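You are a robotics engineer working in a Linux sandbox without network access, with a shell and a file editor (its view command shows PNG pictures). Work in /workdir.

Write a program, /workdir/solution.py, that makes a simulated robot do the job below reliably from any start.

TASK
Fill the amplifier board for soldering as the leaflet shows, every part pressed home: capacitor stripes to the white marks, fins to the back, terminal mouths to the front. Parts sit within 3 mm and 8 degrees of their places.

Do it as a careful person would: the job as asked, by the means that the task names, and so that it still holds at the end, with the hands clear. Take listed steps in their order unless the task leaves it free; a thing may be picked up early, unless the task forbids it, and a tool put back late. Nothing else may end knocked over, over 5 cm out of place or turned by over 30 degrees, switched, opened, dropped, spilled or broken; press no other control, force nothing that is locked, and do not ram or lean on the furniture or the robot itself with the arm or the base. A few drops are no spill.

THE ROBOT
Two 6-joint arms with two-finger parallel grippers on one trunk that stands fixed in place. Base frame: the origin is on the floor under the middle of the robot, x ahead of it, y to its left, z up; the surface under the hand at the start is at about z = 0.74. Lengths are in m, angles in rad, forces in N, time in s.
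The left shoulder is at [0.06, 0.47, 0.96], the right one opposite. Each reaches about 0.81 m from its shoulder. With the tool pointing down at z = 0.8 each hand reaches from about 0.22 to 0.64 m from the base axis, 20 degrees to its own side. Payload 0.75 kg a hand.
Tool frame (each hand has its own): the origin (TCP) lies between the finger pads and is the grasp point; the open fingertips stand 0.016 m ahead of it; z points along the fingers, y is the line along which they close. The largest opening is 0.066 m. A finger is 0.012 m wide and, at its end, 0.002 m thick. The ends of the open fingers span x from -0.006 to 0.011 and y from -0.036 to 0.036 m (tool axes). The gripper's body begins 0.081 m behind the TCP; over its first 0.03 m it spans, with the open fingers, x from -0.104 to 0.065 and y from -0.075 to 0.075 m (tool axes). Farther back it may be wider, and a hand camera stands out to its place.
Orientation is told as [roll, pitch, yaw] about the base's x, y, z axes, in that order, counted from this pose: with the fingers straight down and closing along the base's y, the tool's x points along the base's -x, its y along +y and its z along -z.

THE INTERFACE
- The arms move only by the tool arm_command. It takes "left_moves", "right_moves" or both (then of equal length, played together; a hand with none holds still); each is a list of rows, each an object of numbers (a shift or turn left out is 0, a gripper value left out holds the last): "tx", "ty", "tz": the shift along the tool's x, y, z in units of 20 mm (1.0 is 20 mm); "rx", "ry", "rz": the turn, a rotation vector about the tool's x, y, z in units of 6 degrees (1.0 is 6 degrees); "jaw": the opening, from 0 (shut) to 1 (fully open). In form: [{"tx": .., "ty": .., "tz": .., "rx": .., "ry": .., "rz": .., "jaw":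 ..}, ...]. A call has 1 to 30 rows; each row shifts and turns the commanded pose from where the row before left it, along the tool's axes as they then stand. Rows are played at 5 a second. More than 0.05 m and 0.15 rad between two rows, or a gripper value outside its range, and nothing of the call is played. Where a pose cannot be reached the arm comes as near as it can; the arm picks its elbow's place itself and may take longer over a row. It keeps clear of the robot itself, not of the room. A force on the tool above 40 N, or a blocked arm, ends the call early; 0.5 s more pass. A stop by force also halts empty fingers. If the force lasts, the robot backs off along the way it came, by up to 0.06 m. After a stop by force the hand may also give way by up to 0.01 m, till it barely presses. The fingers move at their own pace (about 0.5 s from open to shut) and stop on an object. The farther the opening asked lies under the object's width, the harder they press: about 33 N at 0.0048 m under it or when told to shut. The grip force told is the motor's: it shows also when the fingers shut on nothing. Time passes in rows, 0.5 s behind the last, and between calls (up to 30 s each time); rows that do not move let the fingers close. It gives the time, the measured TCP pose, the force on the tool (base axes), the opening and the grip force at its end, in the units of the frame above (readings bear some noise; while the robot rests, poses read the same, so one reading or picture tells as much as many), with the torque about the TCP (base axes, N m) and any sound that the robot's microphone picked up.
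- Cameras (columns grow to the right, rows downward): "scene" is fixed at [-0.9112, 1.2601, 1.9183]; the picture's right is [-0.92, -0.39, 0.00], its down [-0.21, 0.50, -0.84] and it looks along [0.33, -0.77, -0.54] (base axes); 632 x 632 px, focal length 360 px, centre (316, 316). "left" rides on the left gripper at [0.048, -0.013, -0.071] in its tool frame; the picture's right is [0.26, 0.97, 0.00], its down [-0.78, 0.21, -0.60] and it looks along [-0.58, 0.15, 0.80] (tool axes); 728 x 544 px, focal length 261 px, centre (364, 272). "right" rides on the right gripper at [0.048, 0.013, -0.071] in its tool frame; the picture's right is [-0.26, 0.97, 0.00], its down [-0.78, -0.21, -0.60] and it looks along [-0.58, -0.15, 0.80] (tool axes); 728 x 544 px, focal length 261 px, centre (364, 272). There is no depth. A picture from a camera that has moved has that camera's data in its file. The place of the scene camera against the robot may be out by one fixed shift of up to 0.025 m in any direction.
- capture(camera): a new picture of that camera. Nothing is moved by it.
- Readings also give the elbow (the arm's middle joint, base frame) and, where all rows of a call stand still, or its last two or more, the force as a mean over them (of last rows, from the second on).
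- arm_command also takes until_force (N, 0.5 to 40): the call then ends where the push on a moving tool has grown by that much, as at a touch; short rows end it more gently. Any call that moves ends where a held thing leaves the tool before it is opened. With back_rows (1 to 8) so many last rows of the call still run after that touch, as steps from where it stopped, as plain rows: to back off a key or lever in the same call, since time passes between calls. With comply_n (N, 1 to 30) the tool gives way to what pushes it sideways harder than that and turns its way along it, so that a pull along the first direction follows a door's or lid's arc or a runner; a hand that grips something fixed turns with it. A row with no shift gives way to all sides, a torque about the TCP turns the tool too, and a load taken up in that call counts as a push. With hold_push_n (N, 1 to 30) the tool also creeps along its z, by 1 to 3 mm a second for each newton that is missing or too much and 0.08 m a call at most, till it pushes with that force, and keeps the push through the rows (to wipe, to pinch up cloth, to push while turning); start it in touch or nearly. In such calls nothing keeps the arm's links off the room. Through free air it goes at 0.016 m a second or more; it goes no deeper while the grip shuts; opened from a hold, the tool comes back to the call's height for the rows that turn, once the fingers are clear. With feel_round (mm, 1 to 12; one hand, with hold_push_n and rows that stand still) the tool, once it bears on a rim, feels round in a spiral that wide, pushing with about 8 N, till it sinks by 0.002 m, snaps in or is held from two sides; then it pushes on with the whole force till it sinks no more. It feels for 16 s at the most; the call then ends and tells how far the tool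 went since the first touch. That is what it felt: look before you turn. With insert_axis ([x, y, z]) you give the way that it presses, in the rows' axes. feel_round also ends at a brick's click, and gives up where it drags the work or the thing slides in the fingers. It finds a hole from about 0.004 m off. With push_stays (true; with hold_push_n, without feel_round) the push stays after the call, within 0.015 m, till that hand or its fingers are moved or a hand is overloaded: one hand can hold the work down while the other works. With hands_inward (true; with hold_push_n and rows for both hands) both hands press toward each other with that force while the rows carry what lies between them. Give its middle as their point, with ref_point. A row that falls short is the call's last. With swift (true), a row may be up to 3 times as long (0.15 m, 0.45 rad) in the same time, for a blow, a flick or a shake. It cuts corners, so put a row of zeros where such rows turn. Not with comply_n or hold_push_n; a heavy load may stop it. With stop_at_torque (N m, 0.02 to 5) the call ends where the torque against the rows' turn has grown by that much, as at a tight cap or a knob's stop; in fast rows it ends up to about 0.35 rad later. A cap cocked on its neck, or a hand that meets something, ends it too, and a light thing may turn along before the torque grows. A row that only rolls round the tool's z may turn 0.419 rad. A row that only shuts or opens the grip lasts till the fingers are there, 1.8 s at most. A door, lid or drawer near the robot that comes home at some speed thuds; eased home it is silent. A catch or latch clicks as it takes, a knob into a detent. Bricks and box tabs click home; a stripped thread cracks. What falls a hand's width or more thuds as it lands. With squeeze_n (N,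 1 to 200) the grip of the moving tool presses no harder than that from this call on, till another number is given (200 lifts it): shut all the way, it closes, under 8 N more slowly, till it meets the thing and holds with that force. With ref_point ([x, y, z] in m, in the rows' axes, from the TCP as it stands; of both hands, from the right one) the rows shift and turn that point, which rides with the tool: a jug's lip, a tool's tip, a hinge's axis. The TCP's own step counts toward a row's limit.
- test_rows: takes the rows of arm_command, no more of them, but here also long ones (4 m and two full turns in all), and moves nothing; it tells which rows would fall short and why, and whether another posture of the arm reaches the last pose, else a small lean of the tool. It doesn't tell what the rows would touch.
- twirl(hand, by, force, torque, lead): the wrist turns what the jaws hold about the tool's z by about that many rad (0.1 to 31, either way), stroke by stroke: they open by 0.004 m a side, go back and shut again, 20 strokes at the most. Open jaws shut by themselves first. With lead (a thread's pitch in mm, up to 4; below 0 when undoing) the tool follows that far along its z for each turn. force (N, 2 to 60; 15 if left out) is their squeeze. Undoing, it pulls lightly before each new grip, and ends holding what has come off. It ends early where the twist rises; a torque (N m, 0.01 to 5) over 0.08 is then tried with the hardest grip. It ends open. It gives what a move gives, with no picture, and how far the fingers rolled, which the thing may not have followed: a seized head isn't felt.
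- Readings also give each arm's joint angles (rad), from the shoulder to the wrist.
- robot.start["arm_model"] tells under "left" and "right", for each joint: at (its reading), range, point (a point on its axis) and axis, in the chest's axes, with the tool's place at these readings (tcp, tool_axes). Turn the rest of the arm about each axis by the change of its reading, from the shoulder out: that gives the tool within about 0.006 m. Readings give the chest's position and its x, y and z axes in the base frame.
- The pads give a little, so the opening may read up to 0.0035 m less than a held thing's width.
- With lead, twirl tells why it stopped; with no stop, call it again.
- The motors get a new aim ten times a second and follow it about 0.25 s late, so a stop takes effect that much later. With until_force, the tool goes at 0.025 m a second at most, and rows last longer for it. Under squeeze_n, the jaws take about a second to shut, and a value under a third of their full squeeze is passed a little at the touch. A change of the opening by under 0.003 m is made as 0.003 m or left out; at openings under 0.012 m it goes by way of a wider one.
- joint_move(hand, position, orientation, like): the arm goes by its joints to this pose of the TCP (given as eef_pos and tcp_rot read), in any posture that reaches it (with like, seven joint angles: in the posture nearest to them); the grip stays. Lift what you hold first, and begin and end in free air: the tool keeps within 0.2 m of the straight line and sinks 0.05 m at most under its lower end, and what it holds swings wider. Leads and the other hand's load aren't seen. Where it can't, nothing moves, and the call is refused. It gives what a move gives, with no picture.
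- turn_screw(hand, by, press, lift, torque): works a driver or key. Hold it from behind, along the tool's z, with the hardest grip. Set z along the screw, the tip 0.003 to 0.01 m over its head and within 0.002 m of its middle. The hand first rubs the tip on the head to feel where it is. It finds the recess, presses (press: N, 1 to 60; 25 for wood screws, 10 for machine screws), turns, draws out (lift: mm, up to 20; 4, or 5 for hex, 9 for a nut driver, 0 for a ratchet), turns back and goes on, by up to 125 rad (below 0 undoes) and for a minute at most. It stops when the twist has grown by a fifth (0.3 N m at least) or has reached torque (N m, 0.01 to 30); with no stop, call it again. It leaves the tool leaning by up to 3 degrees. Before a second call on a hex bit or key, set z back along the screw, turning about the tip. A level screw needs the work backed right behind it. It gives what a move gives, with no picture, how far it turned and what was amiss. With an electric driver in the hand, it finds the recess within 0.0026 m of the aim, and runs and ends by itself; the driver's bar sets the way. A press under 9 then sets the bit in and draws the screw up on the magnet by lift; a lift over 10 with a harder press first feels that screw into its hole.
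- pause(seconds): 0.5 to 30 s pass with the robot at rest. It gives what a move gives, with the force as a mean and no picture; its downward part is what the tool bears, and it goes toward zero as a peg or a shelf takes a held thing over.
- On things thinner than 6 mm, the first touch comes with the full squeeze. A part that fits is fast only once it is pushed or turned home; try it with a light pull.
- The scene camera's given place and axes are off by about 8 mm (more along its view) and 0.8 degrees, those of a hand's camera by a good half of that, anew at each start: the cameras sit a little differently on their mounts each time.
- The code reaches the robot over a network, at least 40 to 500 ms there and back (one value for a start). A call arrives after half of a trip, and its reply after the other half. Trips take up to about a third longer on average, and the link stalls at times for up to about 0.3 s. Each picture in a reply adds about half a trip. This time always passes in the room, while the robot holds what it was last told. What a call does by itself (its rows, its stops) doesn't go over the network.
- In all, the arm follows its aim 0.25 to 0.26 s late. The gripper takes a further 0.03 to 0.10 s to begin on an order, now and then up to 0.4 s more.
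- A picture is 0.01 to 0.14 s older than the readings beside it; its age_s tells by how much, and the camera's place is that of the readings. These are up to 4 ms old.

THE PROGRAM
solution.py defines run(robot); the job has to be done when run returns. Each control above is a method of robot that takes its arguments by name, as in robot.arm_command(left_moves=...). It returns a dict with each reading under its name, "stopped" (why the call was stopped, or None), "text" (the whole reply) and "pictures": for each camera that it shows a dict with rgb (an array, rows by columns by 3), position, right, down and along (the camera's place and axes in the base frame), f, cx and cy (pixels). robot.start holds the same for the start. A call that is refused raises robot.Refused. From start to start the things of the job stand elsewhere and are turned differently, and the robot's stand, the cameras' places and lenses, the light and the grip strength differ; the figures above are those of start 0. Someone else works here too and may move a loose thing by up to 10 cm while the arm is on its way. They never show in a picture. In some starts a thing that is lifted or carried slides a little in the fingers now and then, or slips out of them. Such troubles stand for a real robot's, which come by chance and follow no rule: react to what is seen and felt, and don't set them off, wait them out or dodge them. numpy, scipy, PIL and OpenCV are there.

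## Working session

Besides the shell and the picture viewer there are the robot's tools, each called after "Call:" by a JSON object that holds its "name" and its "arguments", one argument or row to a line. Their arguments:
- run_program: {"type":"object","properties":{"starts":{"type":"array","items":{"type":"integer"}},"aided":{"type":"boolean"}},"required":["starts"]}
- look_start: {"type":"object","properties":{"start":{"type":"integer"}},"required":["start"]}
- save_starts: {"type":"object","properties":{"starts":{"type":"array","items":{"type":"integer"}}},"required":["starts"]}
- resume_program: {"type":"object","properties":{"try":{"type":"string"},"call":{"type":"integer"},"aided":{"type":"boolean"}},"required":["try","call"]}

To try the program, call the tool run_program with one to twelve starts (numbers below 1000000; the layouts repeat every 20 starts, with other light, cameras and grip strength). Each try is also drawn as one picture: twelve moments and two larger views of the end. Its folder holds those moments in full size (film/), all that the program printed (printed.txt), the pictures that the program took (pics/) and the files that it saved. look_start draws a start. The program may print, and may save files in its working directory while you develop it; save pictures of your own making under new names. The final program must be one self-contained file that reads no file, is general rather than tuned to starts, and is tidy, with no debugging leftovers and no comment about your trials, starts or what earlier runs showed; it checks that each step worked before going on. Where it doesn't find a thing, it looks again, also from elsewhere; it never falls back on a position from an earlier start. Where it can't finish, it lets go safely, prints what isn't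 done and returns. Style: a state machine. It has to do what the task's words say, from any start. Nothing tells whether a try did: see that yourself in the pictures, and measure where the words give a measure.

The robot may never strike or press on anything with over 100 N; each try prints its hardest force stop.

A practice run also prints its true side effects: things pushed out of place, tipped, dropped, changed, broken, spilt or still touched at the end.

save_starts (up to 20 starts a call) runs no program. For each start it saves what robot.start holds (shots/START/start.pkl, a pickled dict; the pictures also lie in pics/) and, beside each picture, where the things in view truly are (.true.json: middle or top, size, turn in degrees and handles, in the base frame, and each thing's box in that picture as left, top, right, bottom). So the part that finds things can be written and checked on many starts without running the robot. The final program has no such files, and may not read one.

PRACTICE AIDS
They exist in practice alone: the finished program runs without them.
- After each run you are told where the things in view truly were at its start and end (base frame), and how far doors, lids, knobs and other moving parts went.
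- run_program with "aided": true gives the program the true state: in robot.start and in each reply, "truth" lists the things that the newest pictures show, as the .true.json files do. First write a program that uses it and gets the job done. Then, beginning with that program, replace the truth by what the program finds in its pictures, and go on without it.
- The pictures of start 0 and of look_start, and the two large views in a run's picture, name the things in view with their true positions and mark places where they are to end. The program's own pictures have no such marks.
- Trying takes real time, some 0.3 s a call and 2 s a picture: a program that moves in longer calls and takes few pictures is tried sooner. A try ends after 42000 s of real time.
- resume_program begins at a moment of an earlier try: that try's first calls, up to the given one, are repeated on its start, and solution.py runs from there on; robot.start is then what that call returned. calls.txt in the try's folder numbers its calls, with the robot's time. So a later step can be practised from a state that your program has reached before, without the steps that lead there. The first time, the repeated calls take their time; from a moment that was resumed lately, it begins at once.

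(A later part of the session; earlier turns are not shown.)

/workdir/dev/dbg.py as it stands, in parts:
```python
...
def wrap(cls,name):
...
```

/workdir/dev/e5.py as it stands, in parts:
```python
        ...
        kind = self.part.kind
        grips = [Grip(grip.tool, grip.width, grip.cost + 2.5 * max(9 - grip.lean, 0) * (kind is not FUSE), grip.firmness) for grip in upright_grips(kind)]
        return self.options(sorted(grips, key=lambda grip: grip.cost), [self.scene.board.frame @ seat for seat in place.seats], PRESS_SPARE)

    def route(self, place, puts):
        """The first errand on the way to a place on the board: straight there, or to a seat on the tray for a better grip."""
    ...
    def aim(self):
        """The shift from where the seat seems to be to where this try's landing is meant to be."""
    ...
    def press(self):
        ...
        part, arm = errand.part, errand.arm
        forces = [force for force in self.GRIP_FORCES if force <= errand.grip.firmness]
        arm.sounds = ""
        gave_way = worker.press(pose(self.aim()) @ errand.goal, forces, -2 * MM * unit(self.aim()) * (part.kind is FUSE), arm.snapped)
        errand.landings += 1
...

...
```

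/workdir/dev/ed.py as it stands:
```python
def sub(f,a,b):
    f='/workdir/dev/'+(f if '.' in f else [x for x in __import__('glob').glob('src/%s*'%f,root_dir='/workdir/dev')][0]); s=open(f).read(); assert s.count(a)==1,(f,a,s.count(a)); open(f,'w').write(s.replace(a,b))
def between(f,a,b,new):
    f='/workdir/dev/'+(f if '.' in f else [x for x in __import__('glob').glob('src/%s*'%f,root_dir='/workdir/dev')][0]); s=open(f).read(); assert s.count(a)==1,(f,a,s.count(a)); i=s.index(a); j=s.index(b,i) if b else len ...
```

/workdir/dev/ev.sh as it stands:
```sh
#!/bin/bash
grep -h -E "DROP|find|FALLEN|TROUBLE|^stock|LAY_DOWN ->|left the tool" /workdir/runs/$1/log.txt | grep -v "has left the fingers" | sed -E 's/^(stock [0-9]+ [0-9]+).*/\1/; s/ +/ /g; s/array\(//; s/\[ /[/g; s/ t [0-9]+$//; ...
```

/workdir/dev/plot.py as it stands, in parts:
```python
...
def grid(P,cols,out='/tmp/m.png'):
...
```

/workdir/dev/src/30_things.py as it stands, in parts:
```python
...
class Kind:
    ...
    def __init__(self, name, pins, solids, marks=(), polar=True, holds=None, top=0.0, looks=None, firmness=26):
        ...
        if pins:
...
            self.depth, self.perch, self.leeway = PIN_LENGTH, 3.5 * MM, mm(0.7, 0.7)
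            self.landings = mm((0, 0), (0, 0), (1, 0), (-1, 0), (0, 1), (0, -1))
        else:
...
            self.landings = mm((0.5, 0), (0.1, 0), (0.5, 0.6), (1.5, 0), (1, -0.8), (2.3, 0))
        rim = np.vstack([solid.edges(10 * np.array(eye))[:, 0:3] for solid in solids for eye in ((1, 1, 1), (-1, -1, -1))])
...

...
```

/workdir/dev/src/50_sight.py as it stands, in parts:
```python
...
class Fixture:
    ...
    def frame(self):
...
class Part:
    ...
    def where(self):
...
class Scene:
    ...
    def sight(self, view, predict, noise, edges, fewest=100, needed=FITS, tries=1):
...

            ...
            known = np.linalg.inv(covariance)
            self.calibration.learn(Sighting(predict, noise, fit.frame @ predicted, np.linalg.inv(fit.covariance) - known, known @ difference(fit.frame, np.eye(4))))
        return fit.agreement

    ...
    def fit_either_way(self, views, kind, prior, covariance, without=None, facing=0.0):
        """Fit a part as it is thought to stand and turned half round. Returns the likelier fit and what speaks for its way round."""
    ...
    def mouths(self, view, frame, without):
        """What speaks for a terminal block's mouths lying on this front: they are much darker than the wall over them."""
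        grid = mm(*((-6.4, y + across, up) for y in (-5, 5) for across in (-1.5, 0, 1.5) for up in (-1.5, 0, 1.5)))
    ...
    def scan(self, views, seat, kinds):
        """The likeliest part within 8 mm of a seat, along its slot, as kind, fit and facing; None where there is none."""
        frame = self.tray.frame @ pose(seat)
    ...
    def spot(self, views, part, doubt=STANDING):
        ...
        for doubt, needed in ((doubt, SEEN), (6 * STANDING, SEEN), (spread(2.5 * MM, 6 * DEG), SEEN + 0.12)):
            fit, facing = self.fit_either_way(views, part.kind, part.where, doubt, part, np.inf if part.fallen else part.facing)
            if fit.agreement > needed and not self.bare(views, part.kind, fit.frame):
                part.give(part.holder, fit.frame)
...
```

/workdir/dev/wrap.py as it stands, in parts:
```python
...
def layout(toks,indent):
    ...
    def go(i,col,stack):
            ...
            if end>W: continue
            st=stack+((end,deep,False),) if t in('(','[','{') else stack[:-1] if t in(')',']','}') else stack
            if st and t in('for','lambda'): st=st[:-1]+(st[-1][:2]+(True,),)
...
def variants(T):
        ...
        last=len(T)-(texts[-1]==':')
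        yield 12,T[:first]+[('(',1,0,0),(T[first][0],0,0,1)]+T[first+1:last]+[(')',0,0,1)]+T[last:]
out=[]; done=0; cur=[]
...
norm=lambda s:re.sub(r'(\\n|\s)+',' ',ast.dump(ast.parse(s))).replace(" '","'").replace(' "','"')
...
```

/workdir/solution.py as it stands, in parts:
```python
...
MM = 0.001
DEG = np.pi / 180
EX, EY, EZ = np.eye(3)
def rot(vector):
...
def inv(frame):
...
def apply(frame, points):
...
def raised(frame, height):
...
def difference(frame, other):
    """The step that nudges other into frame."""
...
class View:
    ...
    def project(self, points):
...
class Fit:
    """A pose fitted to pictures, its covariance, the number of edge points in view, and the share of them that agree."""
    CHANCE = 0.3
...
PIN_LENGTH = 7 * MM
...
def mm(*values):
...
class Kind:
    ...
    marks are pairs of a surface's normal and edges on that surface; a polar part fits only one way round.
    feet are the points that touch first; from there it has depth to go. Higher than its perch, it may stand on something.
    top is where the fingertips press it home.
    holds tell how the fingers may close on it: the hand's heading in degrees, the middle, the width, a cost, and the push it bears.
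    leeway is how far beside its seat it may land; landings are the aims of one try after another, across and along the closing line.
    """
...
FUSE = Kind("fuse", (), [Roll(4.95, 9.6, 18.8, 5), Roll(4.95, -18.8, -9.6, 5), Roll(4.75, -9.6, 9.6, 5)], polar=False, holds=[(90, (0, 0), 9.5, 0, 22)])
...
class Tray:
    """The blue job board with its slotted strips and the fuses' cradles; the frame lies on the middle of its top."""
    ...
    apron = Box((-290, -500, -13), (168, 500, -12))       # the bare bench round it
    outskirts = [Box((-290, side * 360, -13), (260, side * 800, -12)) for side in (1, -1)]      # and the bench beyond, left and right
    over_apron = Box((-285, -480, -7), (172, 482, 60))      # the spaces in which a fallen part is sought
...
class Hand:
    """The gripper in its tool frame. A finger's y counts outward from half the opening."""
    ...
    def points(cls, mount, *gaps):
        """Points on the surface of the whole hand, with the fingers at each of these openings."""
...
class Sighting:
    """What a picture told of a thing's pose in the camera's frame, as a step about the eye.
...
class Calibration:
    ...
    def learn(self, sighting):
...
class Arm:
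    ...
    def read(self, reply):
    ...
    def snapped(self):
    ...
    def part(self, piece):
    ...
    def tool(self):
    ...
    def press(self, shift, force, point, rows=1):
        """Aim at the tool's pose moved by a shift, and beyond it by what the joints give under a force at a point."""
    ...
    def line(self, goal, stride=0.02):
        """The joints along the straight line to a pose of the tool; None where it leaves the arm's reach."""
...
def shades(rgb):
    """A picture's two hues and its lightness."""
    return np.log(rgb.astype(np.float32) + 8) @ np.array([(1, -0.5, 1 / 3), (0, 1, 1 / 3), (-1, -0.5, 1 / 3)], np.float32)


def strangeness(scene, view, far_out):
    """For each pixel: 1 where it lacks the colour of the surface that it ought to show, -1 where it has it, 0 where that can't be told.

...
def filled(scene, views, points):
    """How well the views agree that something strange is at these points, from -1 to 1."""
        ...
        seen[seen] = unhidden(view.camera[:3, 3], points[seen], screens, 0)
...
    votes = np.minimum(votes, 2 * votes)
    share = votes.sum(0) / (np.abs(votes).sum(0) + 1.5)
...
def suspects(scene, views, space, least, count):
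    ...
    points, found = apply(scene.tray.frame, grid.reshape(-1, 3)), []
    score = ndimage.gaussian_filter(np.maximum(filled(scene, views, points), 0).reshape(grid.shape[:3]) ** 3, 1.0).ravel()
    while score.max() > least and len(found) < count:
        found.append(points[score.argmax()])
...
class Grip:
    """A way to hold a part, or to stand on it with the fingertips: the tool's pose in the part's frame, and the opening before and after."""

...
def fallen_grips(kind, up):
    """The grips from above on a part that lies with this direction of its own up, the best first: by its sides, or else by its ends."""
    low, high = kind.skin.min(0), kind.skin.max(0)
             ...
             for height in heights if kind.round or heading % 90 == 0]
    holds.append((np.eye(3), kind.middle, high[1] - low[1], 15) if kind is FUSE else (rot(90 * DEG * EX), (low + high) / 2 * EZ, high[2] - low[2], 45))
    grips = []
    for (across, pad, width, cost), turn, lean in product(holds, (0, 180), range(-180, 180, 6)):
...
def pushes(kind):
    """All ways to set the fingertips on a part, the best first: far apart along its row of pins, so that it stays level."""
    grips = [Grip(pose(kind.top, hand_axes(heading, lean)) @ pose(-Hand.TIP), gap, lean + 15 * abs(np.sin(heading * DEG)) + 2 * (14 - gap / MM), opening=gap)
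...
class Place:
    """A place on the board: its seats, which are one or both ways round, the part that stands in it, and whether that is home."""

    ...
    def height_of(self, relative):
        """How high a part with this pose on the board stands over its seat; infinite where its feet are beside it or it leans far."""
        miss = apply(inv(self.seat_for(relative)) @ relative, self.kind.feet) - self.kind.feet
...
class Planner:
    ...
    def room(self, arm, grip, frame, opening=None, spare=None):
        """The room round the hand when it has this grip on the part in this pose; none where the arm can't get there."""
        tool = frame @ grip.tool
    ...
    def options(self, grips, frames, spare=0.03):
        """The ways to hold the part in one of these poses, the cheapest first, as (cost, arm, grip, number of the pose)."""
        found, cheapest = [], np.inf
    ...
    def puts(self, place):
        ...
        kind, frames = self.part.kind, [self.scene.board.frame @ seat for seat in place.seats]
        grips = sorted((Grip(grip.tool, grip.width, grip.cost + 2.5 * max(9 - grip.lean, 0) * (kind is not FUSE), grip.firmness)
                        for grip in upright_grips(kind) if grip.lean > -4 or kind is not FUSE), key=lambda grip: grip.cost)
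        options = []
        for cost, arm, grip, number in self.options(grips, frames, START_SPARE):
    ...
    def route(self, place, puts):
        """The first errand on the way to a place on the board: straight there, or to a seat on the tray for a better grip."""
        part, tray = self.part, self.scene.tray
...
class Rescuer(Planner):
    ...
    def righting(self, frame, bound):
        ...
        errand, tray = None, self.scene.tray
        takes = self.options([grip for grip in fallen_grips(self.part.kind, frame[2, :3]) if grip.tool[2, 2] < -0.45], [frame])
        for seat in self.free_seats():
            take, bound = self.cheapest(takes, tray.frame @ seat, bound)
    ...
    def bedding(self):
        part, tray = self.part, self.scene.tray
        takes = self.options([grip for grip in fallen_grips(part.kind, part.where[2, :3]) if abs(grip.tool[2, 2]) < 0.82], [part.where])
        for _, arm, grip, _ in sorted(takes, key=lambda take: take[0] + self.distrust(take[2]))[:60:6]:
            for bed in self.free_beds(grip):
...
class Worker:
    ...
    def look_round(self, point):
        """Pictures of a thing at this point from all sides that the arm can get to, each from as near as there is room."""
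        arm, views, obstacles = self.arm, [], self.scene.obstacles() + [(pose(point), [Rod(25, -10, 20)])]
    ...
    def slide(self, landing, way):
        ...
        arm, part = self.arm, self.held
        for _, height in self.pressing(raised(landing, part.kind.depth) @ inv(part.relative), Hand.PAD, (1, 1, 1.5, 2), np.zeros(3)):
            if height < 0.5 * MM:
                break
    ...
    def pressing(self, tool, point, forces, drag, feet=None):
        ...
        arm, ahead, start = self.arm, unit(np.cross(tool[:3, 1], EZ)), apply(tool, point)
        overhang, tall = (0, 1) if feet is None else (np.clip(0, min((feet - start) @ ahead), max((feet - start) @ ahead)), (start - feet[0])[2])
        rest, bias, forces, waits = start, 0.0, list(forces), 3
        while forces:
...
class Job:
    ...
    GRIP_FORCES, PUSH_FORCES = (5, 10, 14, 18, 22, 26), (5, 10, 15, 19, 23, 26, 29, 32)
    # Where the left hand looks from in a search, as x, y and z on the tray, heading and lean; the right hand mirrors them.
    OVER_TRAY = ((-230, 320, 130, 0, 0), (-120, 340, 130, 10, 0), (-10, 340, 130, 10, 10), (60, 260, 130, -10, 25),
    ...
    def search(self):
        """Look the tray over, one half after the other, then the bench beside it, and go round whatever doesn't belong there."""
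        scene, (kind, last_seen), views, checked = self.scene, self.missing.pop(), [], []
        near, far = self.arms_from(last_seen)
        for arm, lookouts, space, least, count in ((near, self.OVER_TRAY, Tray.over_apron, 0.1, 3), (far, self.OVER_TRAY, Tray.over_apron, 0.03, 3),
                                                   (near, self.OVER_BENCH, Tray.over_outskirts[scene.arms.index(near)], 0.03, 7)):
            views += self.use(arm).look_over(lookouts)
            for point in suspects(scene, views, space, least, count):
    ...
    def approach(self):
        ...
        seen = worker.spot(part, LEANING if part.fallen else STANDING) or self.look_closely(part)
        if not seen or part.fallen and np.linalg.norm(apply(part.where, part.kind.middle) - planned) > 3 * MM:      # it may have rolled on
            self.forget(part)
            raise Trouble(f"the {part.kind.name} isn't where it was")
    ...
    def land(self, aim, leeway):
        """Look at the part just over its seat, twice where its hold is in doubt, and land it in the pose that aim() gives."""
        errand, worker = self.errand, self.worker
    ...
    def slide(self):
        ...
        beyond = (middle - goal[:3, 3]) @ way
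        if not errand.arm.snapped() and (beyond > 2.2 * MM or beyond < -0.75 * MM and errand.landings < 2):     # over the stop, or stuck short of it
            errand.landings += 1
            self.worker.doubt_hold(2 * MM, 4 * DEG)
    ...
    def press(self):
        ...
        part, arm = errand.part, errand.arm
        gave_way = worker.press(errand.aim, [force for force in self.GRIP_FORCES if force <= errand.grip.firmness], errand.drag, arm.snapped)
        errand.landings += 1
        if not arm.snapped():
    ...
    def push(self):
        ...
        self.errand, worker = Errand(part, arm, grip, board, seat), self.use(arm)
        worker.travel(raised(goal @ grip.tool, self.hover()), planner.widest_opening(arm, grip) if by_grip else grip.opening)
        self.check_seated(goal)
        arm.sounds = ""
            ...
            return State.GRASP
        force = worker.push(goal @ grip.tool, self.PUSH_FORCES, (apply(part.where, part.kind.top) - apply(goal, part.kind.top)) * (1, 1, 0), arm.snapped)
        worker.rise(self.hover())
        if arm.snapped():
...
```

```bash
cd /workdir/dev && cat > /tmp/e.py <<'EOF'
from ed import *
def s(f,a,b):
    try: sub(f,a,b)
    except AssertionError as e: print('MISS',f,a[:60])
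s('20','"""A pose fitted to pictures, its covariance, the number of edge points in view, and the share of them that agree."""','"""A pose fitted to pictures, its covariance, the number of edge points in view, and the share that agree."""')
s('30','''    feet are the points that touch first; from there it has depth to go. Higher than its perch, it may stand on something.
''','''    feet are the points that touch first; from there it has depth to go. Above its perch, it may stand on something.
''')
s('30',"holds tell how the fingers may close on it: the hand's heading in degrees, the middle, the width, a cost, and the push it bears.","holds tell how the fingers may close on it: heading in degrees, middle, width, a cost, and the push it bears.")
s('30',"leeway is how far beside its seat it may land; landings are the aims of one try after another, across and along the closing line.","leeway is how far beside its seat it may land.\n    landings are the aims of one landing after another, across and along the closing line.")
s('30','''            self.feet = np.outer(self.pins, EY) - PIN_LENGTH * EZ
''','''            self.feet = np.outer(self.pins, EY) - PIN_LENGTH * EZ
''')
s('30','''            self.feet, self.depth = mm((0, 15, 0), (0, -15, 0)), 3.5 * MM
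            self.perch, self.leeway = 4.4 * MM, mm(1.1, 0.7)
''','''            self.feet = mm((0, 15, 0), (0, -15, 0))
            self.depth, self.perch, self.leeway = 3.5 * MM, 4.4 * MM, mm(1.1, 0.7)
''')
s('30','# and the bench beyond, left and right','# the bench beyond that, left and right')
s('50','''            self.calibration.learn(Sighting(predict, noise, fit.frame @ predicted, np.linalg.inv(fit.covariance) - known, known @ difference(fit.frame, np.eye(4))))
''','''            information, pull = np.linalg.inv(fit.covariance) - known, known @ difference(fit.frame, np.eye(4))
            self.calibration.learn(Sighting(predict, noise, fit.frame @ predicted, information, pull))
''')
s('50',"What speaks for a terminal block's mouths lying on this front: they are much darker than the wall over them.","What speaks for a terminal block's mouths lying on this front: they are much darker than the wall above.")
s('50',"The likeliest part within 8 mm of a seat, along its slot, as kind, fit and facing; None where there is none.","The likeliest part within 8 mm of a seat, along its slot, as kind, fit and facing; or else None.")
s('50','''fit, facing = self.fit_either_way(views, part.kind, part.where, doubt, part, np.inf if part.fallen else part.facing)
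''','''known = np.inf if part.fallen else part.facing
            fit, facing = self.fit_either_way(views, part.kind, part.where, doubt, part, known)
''')
s('55','''    return np.log(rgb.astype(np.float32) + 8) @ np.array([(1, -0.5, 1 / 3), (0, 1, 1 / 3), (-1, -0.5, 1 / 3)], np.float32)
''','''    mixes = np.array([(1, -0.5, 1 / 3), (0, 1, 1 / 3), (-1, -0.5, 1 / 3)], np.float32)
    return np.log(rgb.astype(np.float32) + 8) @ mixes
''')
s('55',"For each pixel: 1 where it lacks the colour of the surface that it ought to show, -1 where it has it, 0 where that can't be told.","For each pixel: 1 where it lacks the colour of its surface, -1 where it has it, 0 where that can't be told.")
s('55','''        vote[seen] = ndimage.map_coordinates(strangeness(scene, view, far_out), view.project(points[seen])[0].T[::-1], order=0)
''','''        pixels = view.project(points[seen])[0]
        vote[seen] = ndimage.map_coordinates(strangeness(scene, view, far_out), pixels.T[::-1], order=0)
''')
s('55','''    score = ndimage.gaussian_filter(np.maximum(filled(scene, views, points), 0).reshape(grid.shape[:3]) ** 3, 1.0).ravel()
''','''    share = np.maximum(filled(scene, views, points), 0).reshape(grid.shape[:3])
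    score = ndimage.gaussian_filter(share ** 3, 1.0).ravel()
''')
s('60',"A way to hold a part, or to stand on it with the fingertips: the tool's pose in the part's frame, and the opening before and after.","A way to hold a part, or to stand on it with the fingertips. tool is the tool's pose in the part's frame; the fingers close from opening to width.")
s('60',"The grips from above on a part that lies with this direction of its own up, the best first: by its sides, or else by its ends.","The grips from above on a part that lies with this direction of its own up, the best first.")
s('60','''    holds.append((np.eye(3), kind.middle, high[1] - low[1], 15) if kind is FUSE else (rot(90 * DEG * EX), (low + high) / 2 * EZ, high[2] - low[2], 45))
''','''    if kind is FUSE:        # the hold by its ends
        holds.append((np.eye(3), kind.middle, high[1] - low[1], 15))
    else:
        holds.append((rot(90 * DEG * EX), (low + high) / 2 * EZ, high[2] - low[2], 45))
''')
s('60',"the best first: far apart along its row of pins, so that it stays level.","the best first: far apart along its pins, to keep it level.")
s('60',"A place on the board: its seats, which are one or both ways round, the part that stands in it, and whether that is home.","A place on the board: its seats (one or both ways round), the part in it, and whether that is home.")
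s('60',"How high a part with this pose on the board stands over its seat; infinite where its feet are beside it or it leans far.","How high a part with this pose on the board stands over its seat; infinite where it isn't in it.")
s('60',"The room round the hand when it has this grip on the part in this pose; none where the arm can't get there.","The room round the hand with this grip on the part in this pose; none where the arm can't get there.")
s('60',"The ways to hold the part in one of these poses, the cheapest first, as (cost, arm, grip, number of the pose).","The ways to hold the part in one of these poses, cheapest first, as (cost, arm, grip, pose's number).")
s('60',"The first errand on the way to a place on the board: straight there, or to a seat on the tray for a better grip.","The first errand on the way to a place: straight there, or to a seat on the tray for a better grip.")
s('60','''        grips = sorted((Grip(grip.tool, grip.width, grip.cost + 2.5 * max(9 - grip.lean, 0) * (kind is not FUSE), grip.firmness)
                        for grip in upright_grips(kind) if grip.lean > -4 or kind is not FUSE), key=lambda grip: grip.cost)
''','''        grips = [Grip(grip.tool, grip.width, grip.cost + 2.5 * max(9 - grip.lean, 0) * (kind is not FUSE), grip.firmness)
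                 for grip in upright_grips(kind) if grip.lean > -4 or kind is not FUSE]
        grips.sort(key=lambda grip: grip.cost)
''')
s('60','''        takes = self.options([grip for grip in fallen_grips(self.part.kind, frame[2, :3]) if grip.tool[2, 2] < -0.45], [frame])
''','''        grips = [grip for grip in fallen_grips(self.part.kind, frame[2, :3]) if grip.tool[2, 2] < -0.45]
        takes = self.options(grips, [frame])
''')
s('60','''        takes = self.options([grip for grip in fallen_grips(part.kind, part.where[2, :3]) if abs(grip.tool[2, 2]) < 0.82], [part.where])
''','''        grips = [grip for grip in fallen_grips(part.kind, part.where[2, :3]) if abs(grip.tool[2, 2]) < 0.82]
        takes = self.options(grips, [part.where])
''')
s('70',"Pictures of a thing at this point from all sides that the arm can get to, each from as near as there is room.","Pictures of a thing at this point from all sides within reach, each from as near as there is room.")
s('70','''        overhang, tall = (0, 1) if feet is None else (np.clip(0, min((feet - start) @ ahead), max((feet - start) @ ahead)), (start - feet[0])[2])
''','''        overhang = 0 if feet is None else np.clip(0, min((feet - start) @ ahead), max((feet - start) @ ahead))
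        tall = 1 if feet is None else (start - feet[0])[2]
''')
s('70','''        for _, height in self.pressing(raised(landing, part.kind.depth) @ inv(part.relative), Hand.PAD, (1, 1, 1.5, 2), np.zeros(3)):
''','''        landed = raised(landing, part.kind.depth) @ inv(part.relative)
        for _, height in self.pressing(landed, Hand.PAD, (1, 1, 1.5, 2), np.zeros(3)):
''')
s('80',"# Where the left hand looks from in a search, as x, y and z on the tray, heading and lean; the right hand mirrors them.","# The left hand's lookouts in a search, as x, y and z on the tray, heading and lean; the right hand mirrors them.")
s('80',"Look the tray over, one half after the other, then the bench beside it, and go round whatever doesn't belong there.","Look over each half of the tray, then the bench beside it, and go round whatever doesn't belong there.")
s('80','''        for arm, lookouts, space, least, count in ((near, self.OVER_TRAY, Tray.over_apron, 0.1, 3), (far, self.OVER_TRAY, Tray.over_apron, 0.03, 3),
                                                   (near, self.OVER_BENCH, Tray.over_outskirts[scene.arms.index(near)], 0.03, 7)):
''','''        stages = ((near, self.OVER_TRAY, Tray.over_apron, 0.1, 3),
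                  (far, self.OVER_TRAY, Tray.over_apron, 0.03, 3),
                  (near, self.OVER_BENCH, Tray.over_outskirts[scene.arms.index(near)], 0.03, 7))
        for arm, lookouts, space, least, count in stages:
''')
s('80',"Look at the part just over its seat, twice where its hold is in doubt, and land it in the pose that aim() gives.","Look at the part just over its seat, twice where its hold is in doubt, and land it where aim() tells.")
s('80','''        if not seen or part.fallen and np.linalg.norm(apply(part.where, part.kind.middle) - planned) > 3 * MM:      # it may have rolled on
''','''        rolled_on = part.fallen and np.linalg.norm(apply(part.where, part.kind.middle) - planned) > 3 * MM
        if not seen or rolled_on:
''')
s('80','''        if not errand.arm.snapped() and (beyond > 2.2 * MM or beyond < -0.75 * MM and errand.landings < 2):     # over the stop, or stuck short of it
''','''        over_stop, stuck_short = beyond > 2.2 * MM, beyond < -0.75 * MM and errand.landings < 2
        if not errand.arm.snapped() and (over_stop or stuck_short):
''')
s('80','''        worker.travel(raised(goal @ grip.tool, self.hover()), planner.widest_opening(arm, grip) if by_grip else grip.opening)
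''','''        opening = planner.widest_opening(arm, grip) if by_grip else grip.opening
        worker.travel(raised(goal @ grip.tool, self.hover()), opening)
''')
s('80','''        force = worker.push(goal @ grip.tool, self.PUSH_FORCES, (apply(part.where, part.kind.top) - apply(goal, part.kind.top)) * (1, 1, 0), arm.snapped)
''','''        aside = (apply(part.where, part.kind.top) - apply(goal, part.kind.top)) * (1, 1, 0)
        force = worker.push(goal @ grip.tool, self.PUSH_FORCES, aside, arm.snapped)
''')
s('80','''        gave_way = worker.press(errand.aim, [force for force in self.GRIP_FORCES if force <= errand.grip.firmness], errand.drag, arm.snapped)
''','''        forces = [force for force in self.GRIP_FORCES if force <= errand.grip.firmness]
        gave_way = worker.press(errand.aim, forces, errand.drag, arm.snapped)
''')
EOF
PYTHONPATH=. python3 /tmp/e.py
python3 - <<'EOF'
s=open('wrap.py').read()
s=s.replace("""        yield 12,T[:first]+[('(',1,0,0)""","""        yield 12,T[:first]+[('(',1,0,0)""")
s=s.replace("st=stack+((end,deep,False),)","st=stack+((end+4*(not deep and prev=='if'),deep,False),)")
open('wrap.py','w').write(s)
EOF
cat > mk.sh <<'EOF'
#!/bin/bash
cd /workdir/dev; cat src/*.py > /tmp/w.py; python3 wrap.py /tmp/w.py; cat /tmp/w.py "$@" > ../solution.py; cd ..; python3 -c "import solution"
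EOF
./mk.sh; awk 'length>120' ../solution.py; grep -n "known = np.inf" -B6 -A8 src/50_sight.py;  grep -n "information, pull = np.linalg.inv(fit" -B14 -A4 src/50_sight.py | cut -c1-150; grep -n 'A part, with its pose' -A5 ../solution.py; grep -n 'def pressing' -A9 ../solution.py
```

```text
285-            if clear and clearance(apply(fit.frame, kind.skin), self.bodies()) > 0:
286-                self.parts.append(Part(kind, self.tray, fit.frame, facing))
287-
288-    def spot(self, views, part, doubt=STANDING):
289-        """Look for a part where it is thought to stand, and note how it does. Returns whether it is there."""
290-        for doubt, needed in ((doubt, SEEN), (6 * STANDING, SEEN), (spread(2.5 * MM, 6 * DEG), SEEN + 0.12)):
291:            known = np.inf if part.fallen else part.facing
292-            fit, facing = self.fit_either_way(views, part.kind, part.where, doubt, part, known)
293-            if fit.agreement > needed and not self.bare(views, part.kind, fit.frame):
294-                part.give(part.holder, fit.frame)
295-                part.facing = facing
296-                return True
297-        return False
141-        def outline(view, step):
142-            rows = carried(step @ predicted, edges)
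143-            return rows[view.usable(rows[:, 0:3])]
144-
145-        view.camera = np.eye(4)
146-        predicted, slope = predict()
147-        covariance = 2 * self.calibration.expected(slope, 2 * noise)
148-        steps = [np.zeros(6), *np.random.default_rng(0).multivariate_normal(np.zeros(6), covariance / 2, tries - 1)]
149-        fit = max((fit_pose([view], outline, np.eye(4), covariance, start=nudged(np.eye(4), step)) for step in steps), key=lambda each: each.evide
150-        view.fits.append(fit)
151-        if fit.count < fewest:
152-            return np.nan
153-        if fit.agreement > needed:
154-            known = np.linalg.inv(covariance)
155:            information, pull = np.linalg.inv(fit.covariance) - known, known @ difference(fit.frame, np.eye(4))
156-            self.calibration.learn(Sighting(predict, noise, fit.frame @ predicted, information, pull))
157-        return fit.agreement
158-
159-    def sight_fixture(self, arm, view, fixture, needed=FITS):
1060:    """A part, with its pose relative to its holder: the tray, an arm or the board.
1061-
1062-    facing is what speaks for its way round.
1063-    It counts as fallen until it stands in a seat of the tray again.
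1064-    """
1065-
2023:    def pressing(self, tool, point, forces, drag, feet=None):
2024-        """Press a point of the tool down ever harder.
2025-
2026-        After each step, yields the force and the point's height over its place in a pose.
2027-        The point is kept over that place, which moves by drag once it bears on the part. A held part can swing about
2028-        the fingers' closing line, so the hand is braced where it overhangs the part's feet.
2029-        """
2030-        arm, ahead, start = self.arm, unit(np.cross(tool[:3, 1], EZ)), apply(tool, point)
2031-        overhang = 0 if feet is None else np.clip(0, min((feet - start) @ ahead), max((feet - start) @ ahead))
2032-        tall = 1 if feet is None else (start - feet[0])[2]
```

```bash
cd /workdir/dev && ./mk.sh dbg.py hook_bench.py && rm -rf ../runs/033_*/pics ../runs/034_*/pics ../runs/035_*/pics; df -h /workdir | tail -1
```

```text
/dev/vda        252G   11G   71G  14% /
```

Call:
{"name": "run_program", "arguments": {
  "starts": [340,344],
  "aided": true
}}

```text
start 340: the program ran to its end; ended at 964 s after 611 calls; force stops 0; side effects: none; picture: runs/036_start340/film.png
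truly, at the start (base frame, m): big capacitor middle [0.64, 0.21, 0.782], turned -90.0 degrees; big capacitor middle [0.64, 0.35, 0.782], turned 90.0 degrees; medium capacitor middle [0.565, 0.21, 0.777], turned -90.0 degrees; medium capacitor middle [0.64, -0.35, 0.777], turned -90.0 degrees; slim capacitor middle [0.49, 0.28, 0.773], turned 90.0 degrees; slim capacitor middle [0.49, -0.35, 0.773], turned -90.0 degrees; cement resistor middle [0.49, 0.21, 0.774], turned -90.0 degrees; cement resistor middle [0.565, 0.28, 0.774], turned -90.0 degrees; cement resistor middle [0.49, -0.28, 0.774], turned -90.0 degrees; copper coil middle [0.565, 0.35, 0.772], turned -90.0 degrees; copper coil middle [0.565, -0.21, 0.772], turned -90.0 degrees; finned transistor middle [0.645, 0.28, 0.777], turned -90.0 degrees; finned transistor middle [0.645, -0.21, 0.777], turned -90.0 degrees; speaker relay middle [0.64, -0.28, 0.774], turned 90.0 degrees; bridge rectifier middle [0.49, 0.35, 0.772], turned -90.0 degrees; terminal block middle [0.49, -0.21, 0.771], turned -90.0 degrees
truly, at the end (base frame, m): big capacitor middle [0.64, 0.21, 0.782], turned -90.0 degrees; big capacitor middle [0.64, 0.35, 0.782], turned 90.0 degrees; medium capacitor middle [0.64, -0.35, 0.777], turned -90.0 degrees; slim capacitor middle [0.573, 0.062, 0.801], turned -90.0 degrees; slim capacitor middle [0.49, -0.35, 0.773], turned -90.0 degrees; cement resistor middle [0.49, -0.28, 0.774], turned -90.0 degrees; cement resistor middle [0.565, -0.35, 0.774], turned -90.0 degrees; copper coil middle [0.531, -0.047, 0.8], turned 90.0 degrees; copper coil middle [0.565, -0.21, 0.772], turned -90.0 degrees; finned transistor middle [0.645, 0.28, 0.777], turned -90.0 degrees; speaker relay middle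 [0.64, -0.28, 0.774], turned 90.0 degrees; terminal block middle [0.49, -0.204, 0.771], turned -91.0 degrees; terminal block middle [0.531, -0.082, 0.798], turned -90.0 degrees
truly, parts that move: door lever turns from 0 (shut) to 40 (open) degrees: -0 at the start, -0 to -0 on the way, -0 at the end
carry: the coil has left the fingers
carry: the terminal block has left the fingers
carry: the slim capacitor has left the fingers
Not pressed home: relay, resistor, terminal block, resistor, coil, slim capacitor, medium capacitor, big capacitor, fuse, medium capacitor, rectifier, transistor, resistor, transistor, resistor, big capacitor, fuse.
calls 611 time 997

start 344: the program ran to its end; ended at 956 s after 521 calls; force stops 0; side effects: none; picture: runs/036_start344/film.png
truly, at the start (base frame, m): big capacitor middle [0.64, 0.21, 0.782], turned -90.0 degrees; big capacitor middle [0.64, 0.35, 0.782], turned 90.0 degrees; medium capacitor middle [0.565, 0.21, 0.777], turned -90.0 degrees; slim capacitor middle [0.49, 0.28, 0.773], turned 90.0 degrees; slim capacitor middle [0.49, -0.35, 0.773], turned -90.0 degrees; cement resistor middle [0.49, 0.21, 0.774], turned -90.0 degrees; cement resistor middle [0.565, 0.28, 0.774], turned -90.0 degrees; cement resistor middle [0.49, -0.28, 0.774], turned -90.0 degrees; copper coil middle [0.565, 0.35, 0.772], turned -90.0 degrees; copper coil middle [0.565, -0.21, 0.772], turned -90.0 degrees; finned transistor middle [0.645, 0.28, 0.777], turned -90.0 degrees; finned transistor middle [0.645, -0.21, 0.777], turned -90.0 degrees; speaker relay middle [0.64, -0.28, 0.774], turned 90.0 degrees; bridge rectifier middle [0.49, 0.35, 0.772], turned -90.0 degrees; terminal block middle [0.49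, -0.21, 0.771], turned -90.0 degrees; terminal block middle [0.565, -0.28, 0.771], turned 90.0 degrees
truly, at the end (base frame, m): big capacitor middle [0.617, 0.067, 0.81], turned -90.0 degrees; big capacitor middle [0.64, 0.35, 0.782], turned 90.0 degrees; medium capacitor middle [0.565, 0.21, 0.777], turned -90.0 degrees; medium capacitor middle [0.64, -0.35, 0.777], turned -90.0 degrees; slim capacitor middle [0.49, -0.35, 0.773], turned -90.0 degrees; cement resistor middle [0.574, 0.029, 0.802], turned -90.0 degrees; cement resistor middle [0.565, -0.35, 0.774], turned -90.0 degrees; copper coil middle [0.565, 0.35, 0.772], turned -90.0 degrees; finned transistor middle [0.645, 0.28, 0.777], turned -90.0 degrees; finned transistor middle [0.645, -0.21, 0.777], turned -90.0 degrees; speaker relay middle [0.64, -0.28, 0.774], turned 90.0 degrees; terminal block middle [0.531, -0.117, 0.798], turned -90.0 degrees; terminal block middle [0.394, -0.683, 0.75], turned 158.0 degrees; cartridge fuse middle [0.459, -0.045, 0.764], turned -90.0 degrees
carry: the terminal block has left the fingers
search: the arm was stopped on its way
carry: the big capacitor has left the fingers
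carry: the resistor has left the fingers
Not pressed home: terminal block, big capacitor, resistor, transistor, relay, rectifier, transistor, coil, medium capacitor, medium capacitor, resistor, fuse, slim capacitor, resistor, coil, slim capacitor, fuse.
calls 521 time 935
```

```bash
cd /workdir/dev && for s in 340 344; do echo == $s; ./ev.sh 036_start$s | grep -v ' None' | cut -c1-110; grep -h '!' ../runs/036_start$s/log.txt | cut -c1-160 | head -4; done
```

```text
== 340
stock 20 59
 DROP coil at [19 462 10]
 find coil [5. 480 -2.] v50-55 ([17 , 490, -3.8]), 91, '0.46') ([0.579, 0.489], 127, 90, 0.738)
coil [8.5 484] left FALLEN h37 l-7 s-2 / h-90 l-6 s0 bed -> [-0. 365] 142
coil [0.7 366] left FALLEN h-90 l-30 s2 / h-80 l60 s0 -> [0. 330] 163
 DROP terminal at [-149 -532 12]
 find terminal [-130 -530 -7.] v130-135 ([-133, -530, -4.5]), 91, '0.42') ([0.428, -0.53], -105, 90, 0.74)
terminal [-142 -528] right FALLEN h-15 l-31 s-7 / h0 l60 s0 -> [-75 -205] 402
 DROP slim at [107 462 9.6]
 find slim [110 480 -7.] v159-164 ([112, 483, -6. ]), 91, '0.52') ([0.675, 0.481], -36, 90, 0.737)
slim [105 473] left FALLEN h-125 l-11 s6 / h90 l-12 s-0 bed -> [-0. 367] 509
slim [0.4 367] left FALLEN h-90 l-29 s-0 / h40 l60 s-0 -> [0. 330] 545
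== 344
stock 20 59
 DROP terminal at [-161 -670 13]
 T SEARCH the arm was stopped on its way 248
 DROP big at [-158 464 12]
 find big [-155 480 -7.] v126-131 ([-142, 483, 2.5]), 90, '0.56') ([0.419, 0.482], -57, 90, 0.738)
big [-159 472 ] left FALLEN h33 l-30 s2 / h10 l60 s-0 -> [75 205] 336
 DROP resistor at [-171 455 6.3]
 find resistor [-170 460 -7.] v156-161 ([-168, 460 , -7.4]), 90, '0.59') ([0.392, 0.46], -87, 90, 0.74)
resistor [-181 459] left FALLEN h3 l-30 s-1 / h-0 l60 s-0 -> [0. 280] 449
     ! 248 ["right hand out of reach, approached as far as the arm can: row 6 (row 6: the arm would meet the robot's body; short by 0.007 m and 0.017 rad)"]
```

```bash
cd /workdir/dev && ./mk.sh && wc -l /workdir/solution.py && grep -n -i -E "dbg|truth|hook|open\(" /workdir/solution.py | head; python3 -c "import ast;ast.parse(open('/workdir/solution.py').read())"; ls /workdir/runs | tail -5; df -h /workdir | tail -1
```

```text
2578 /workdir/solution.py
2094:    def open(self):
2458:        worker.open()
2520:            worker.open()
2541:        worker.open()
035_start328
035_start332
035_start4
036_start340
036_start344
/dev/vda        252G   12G   71G  14% /
```

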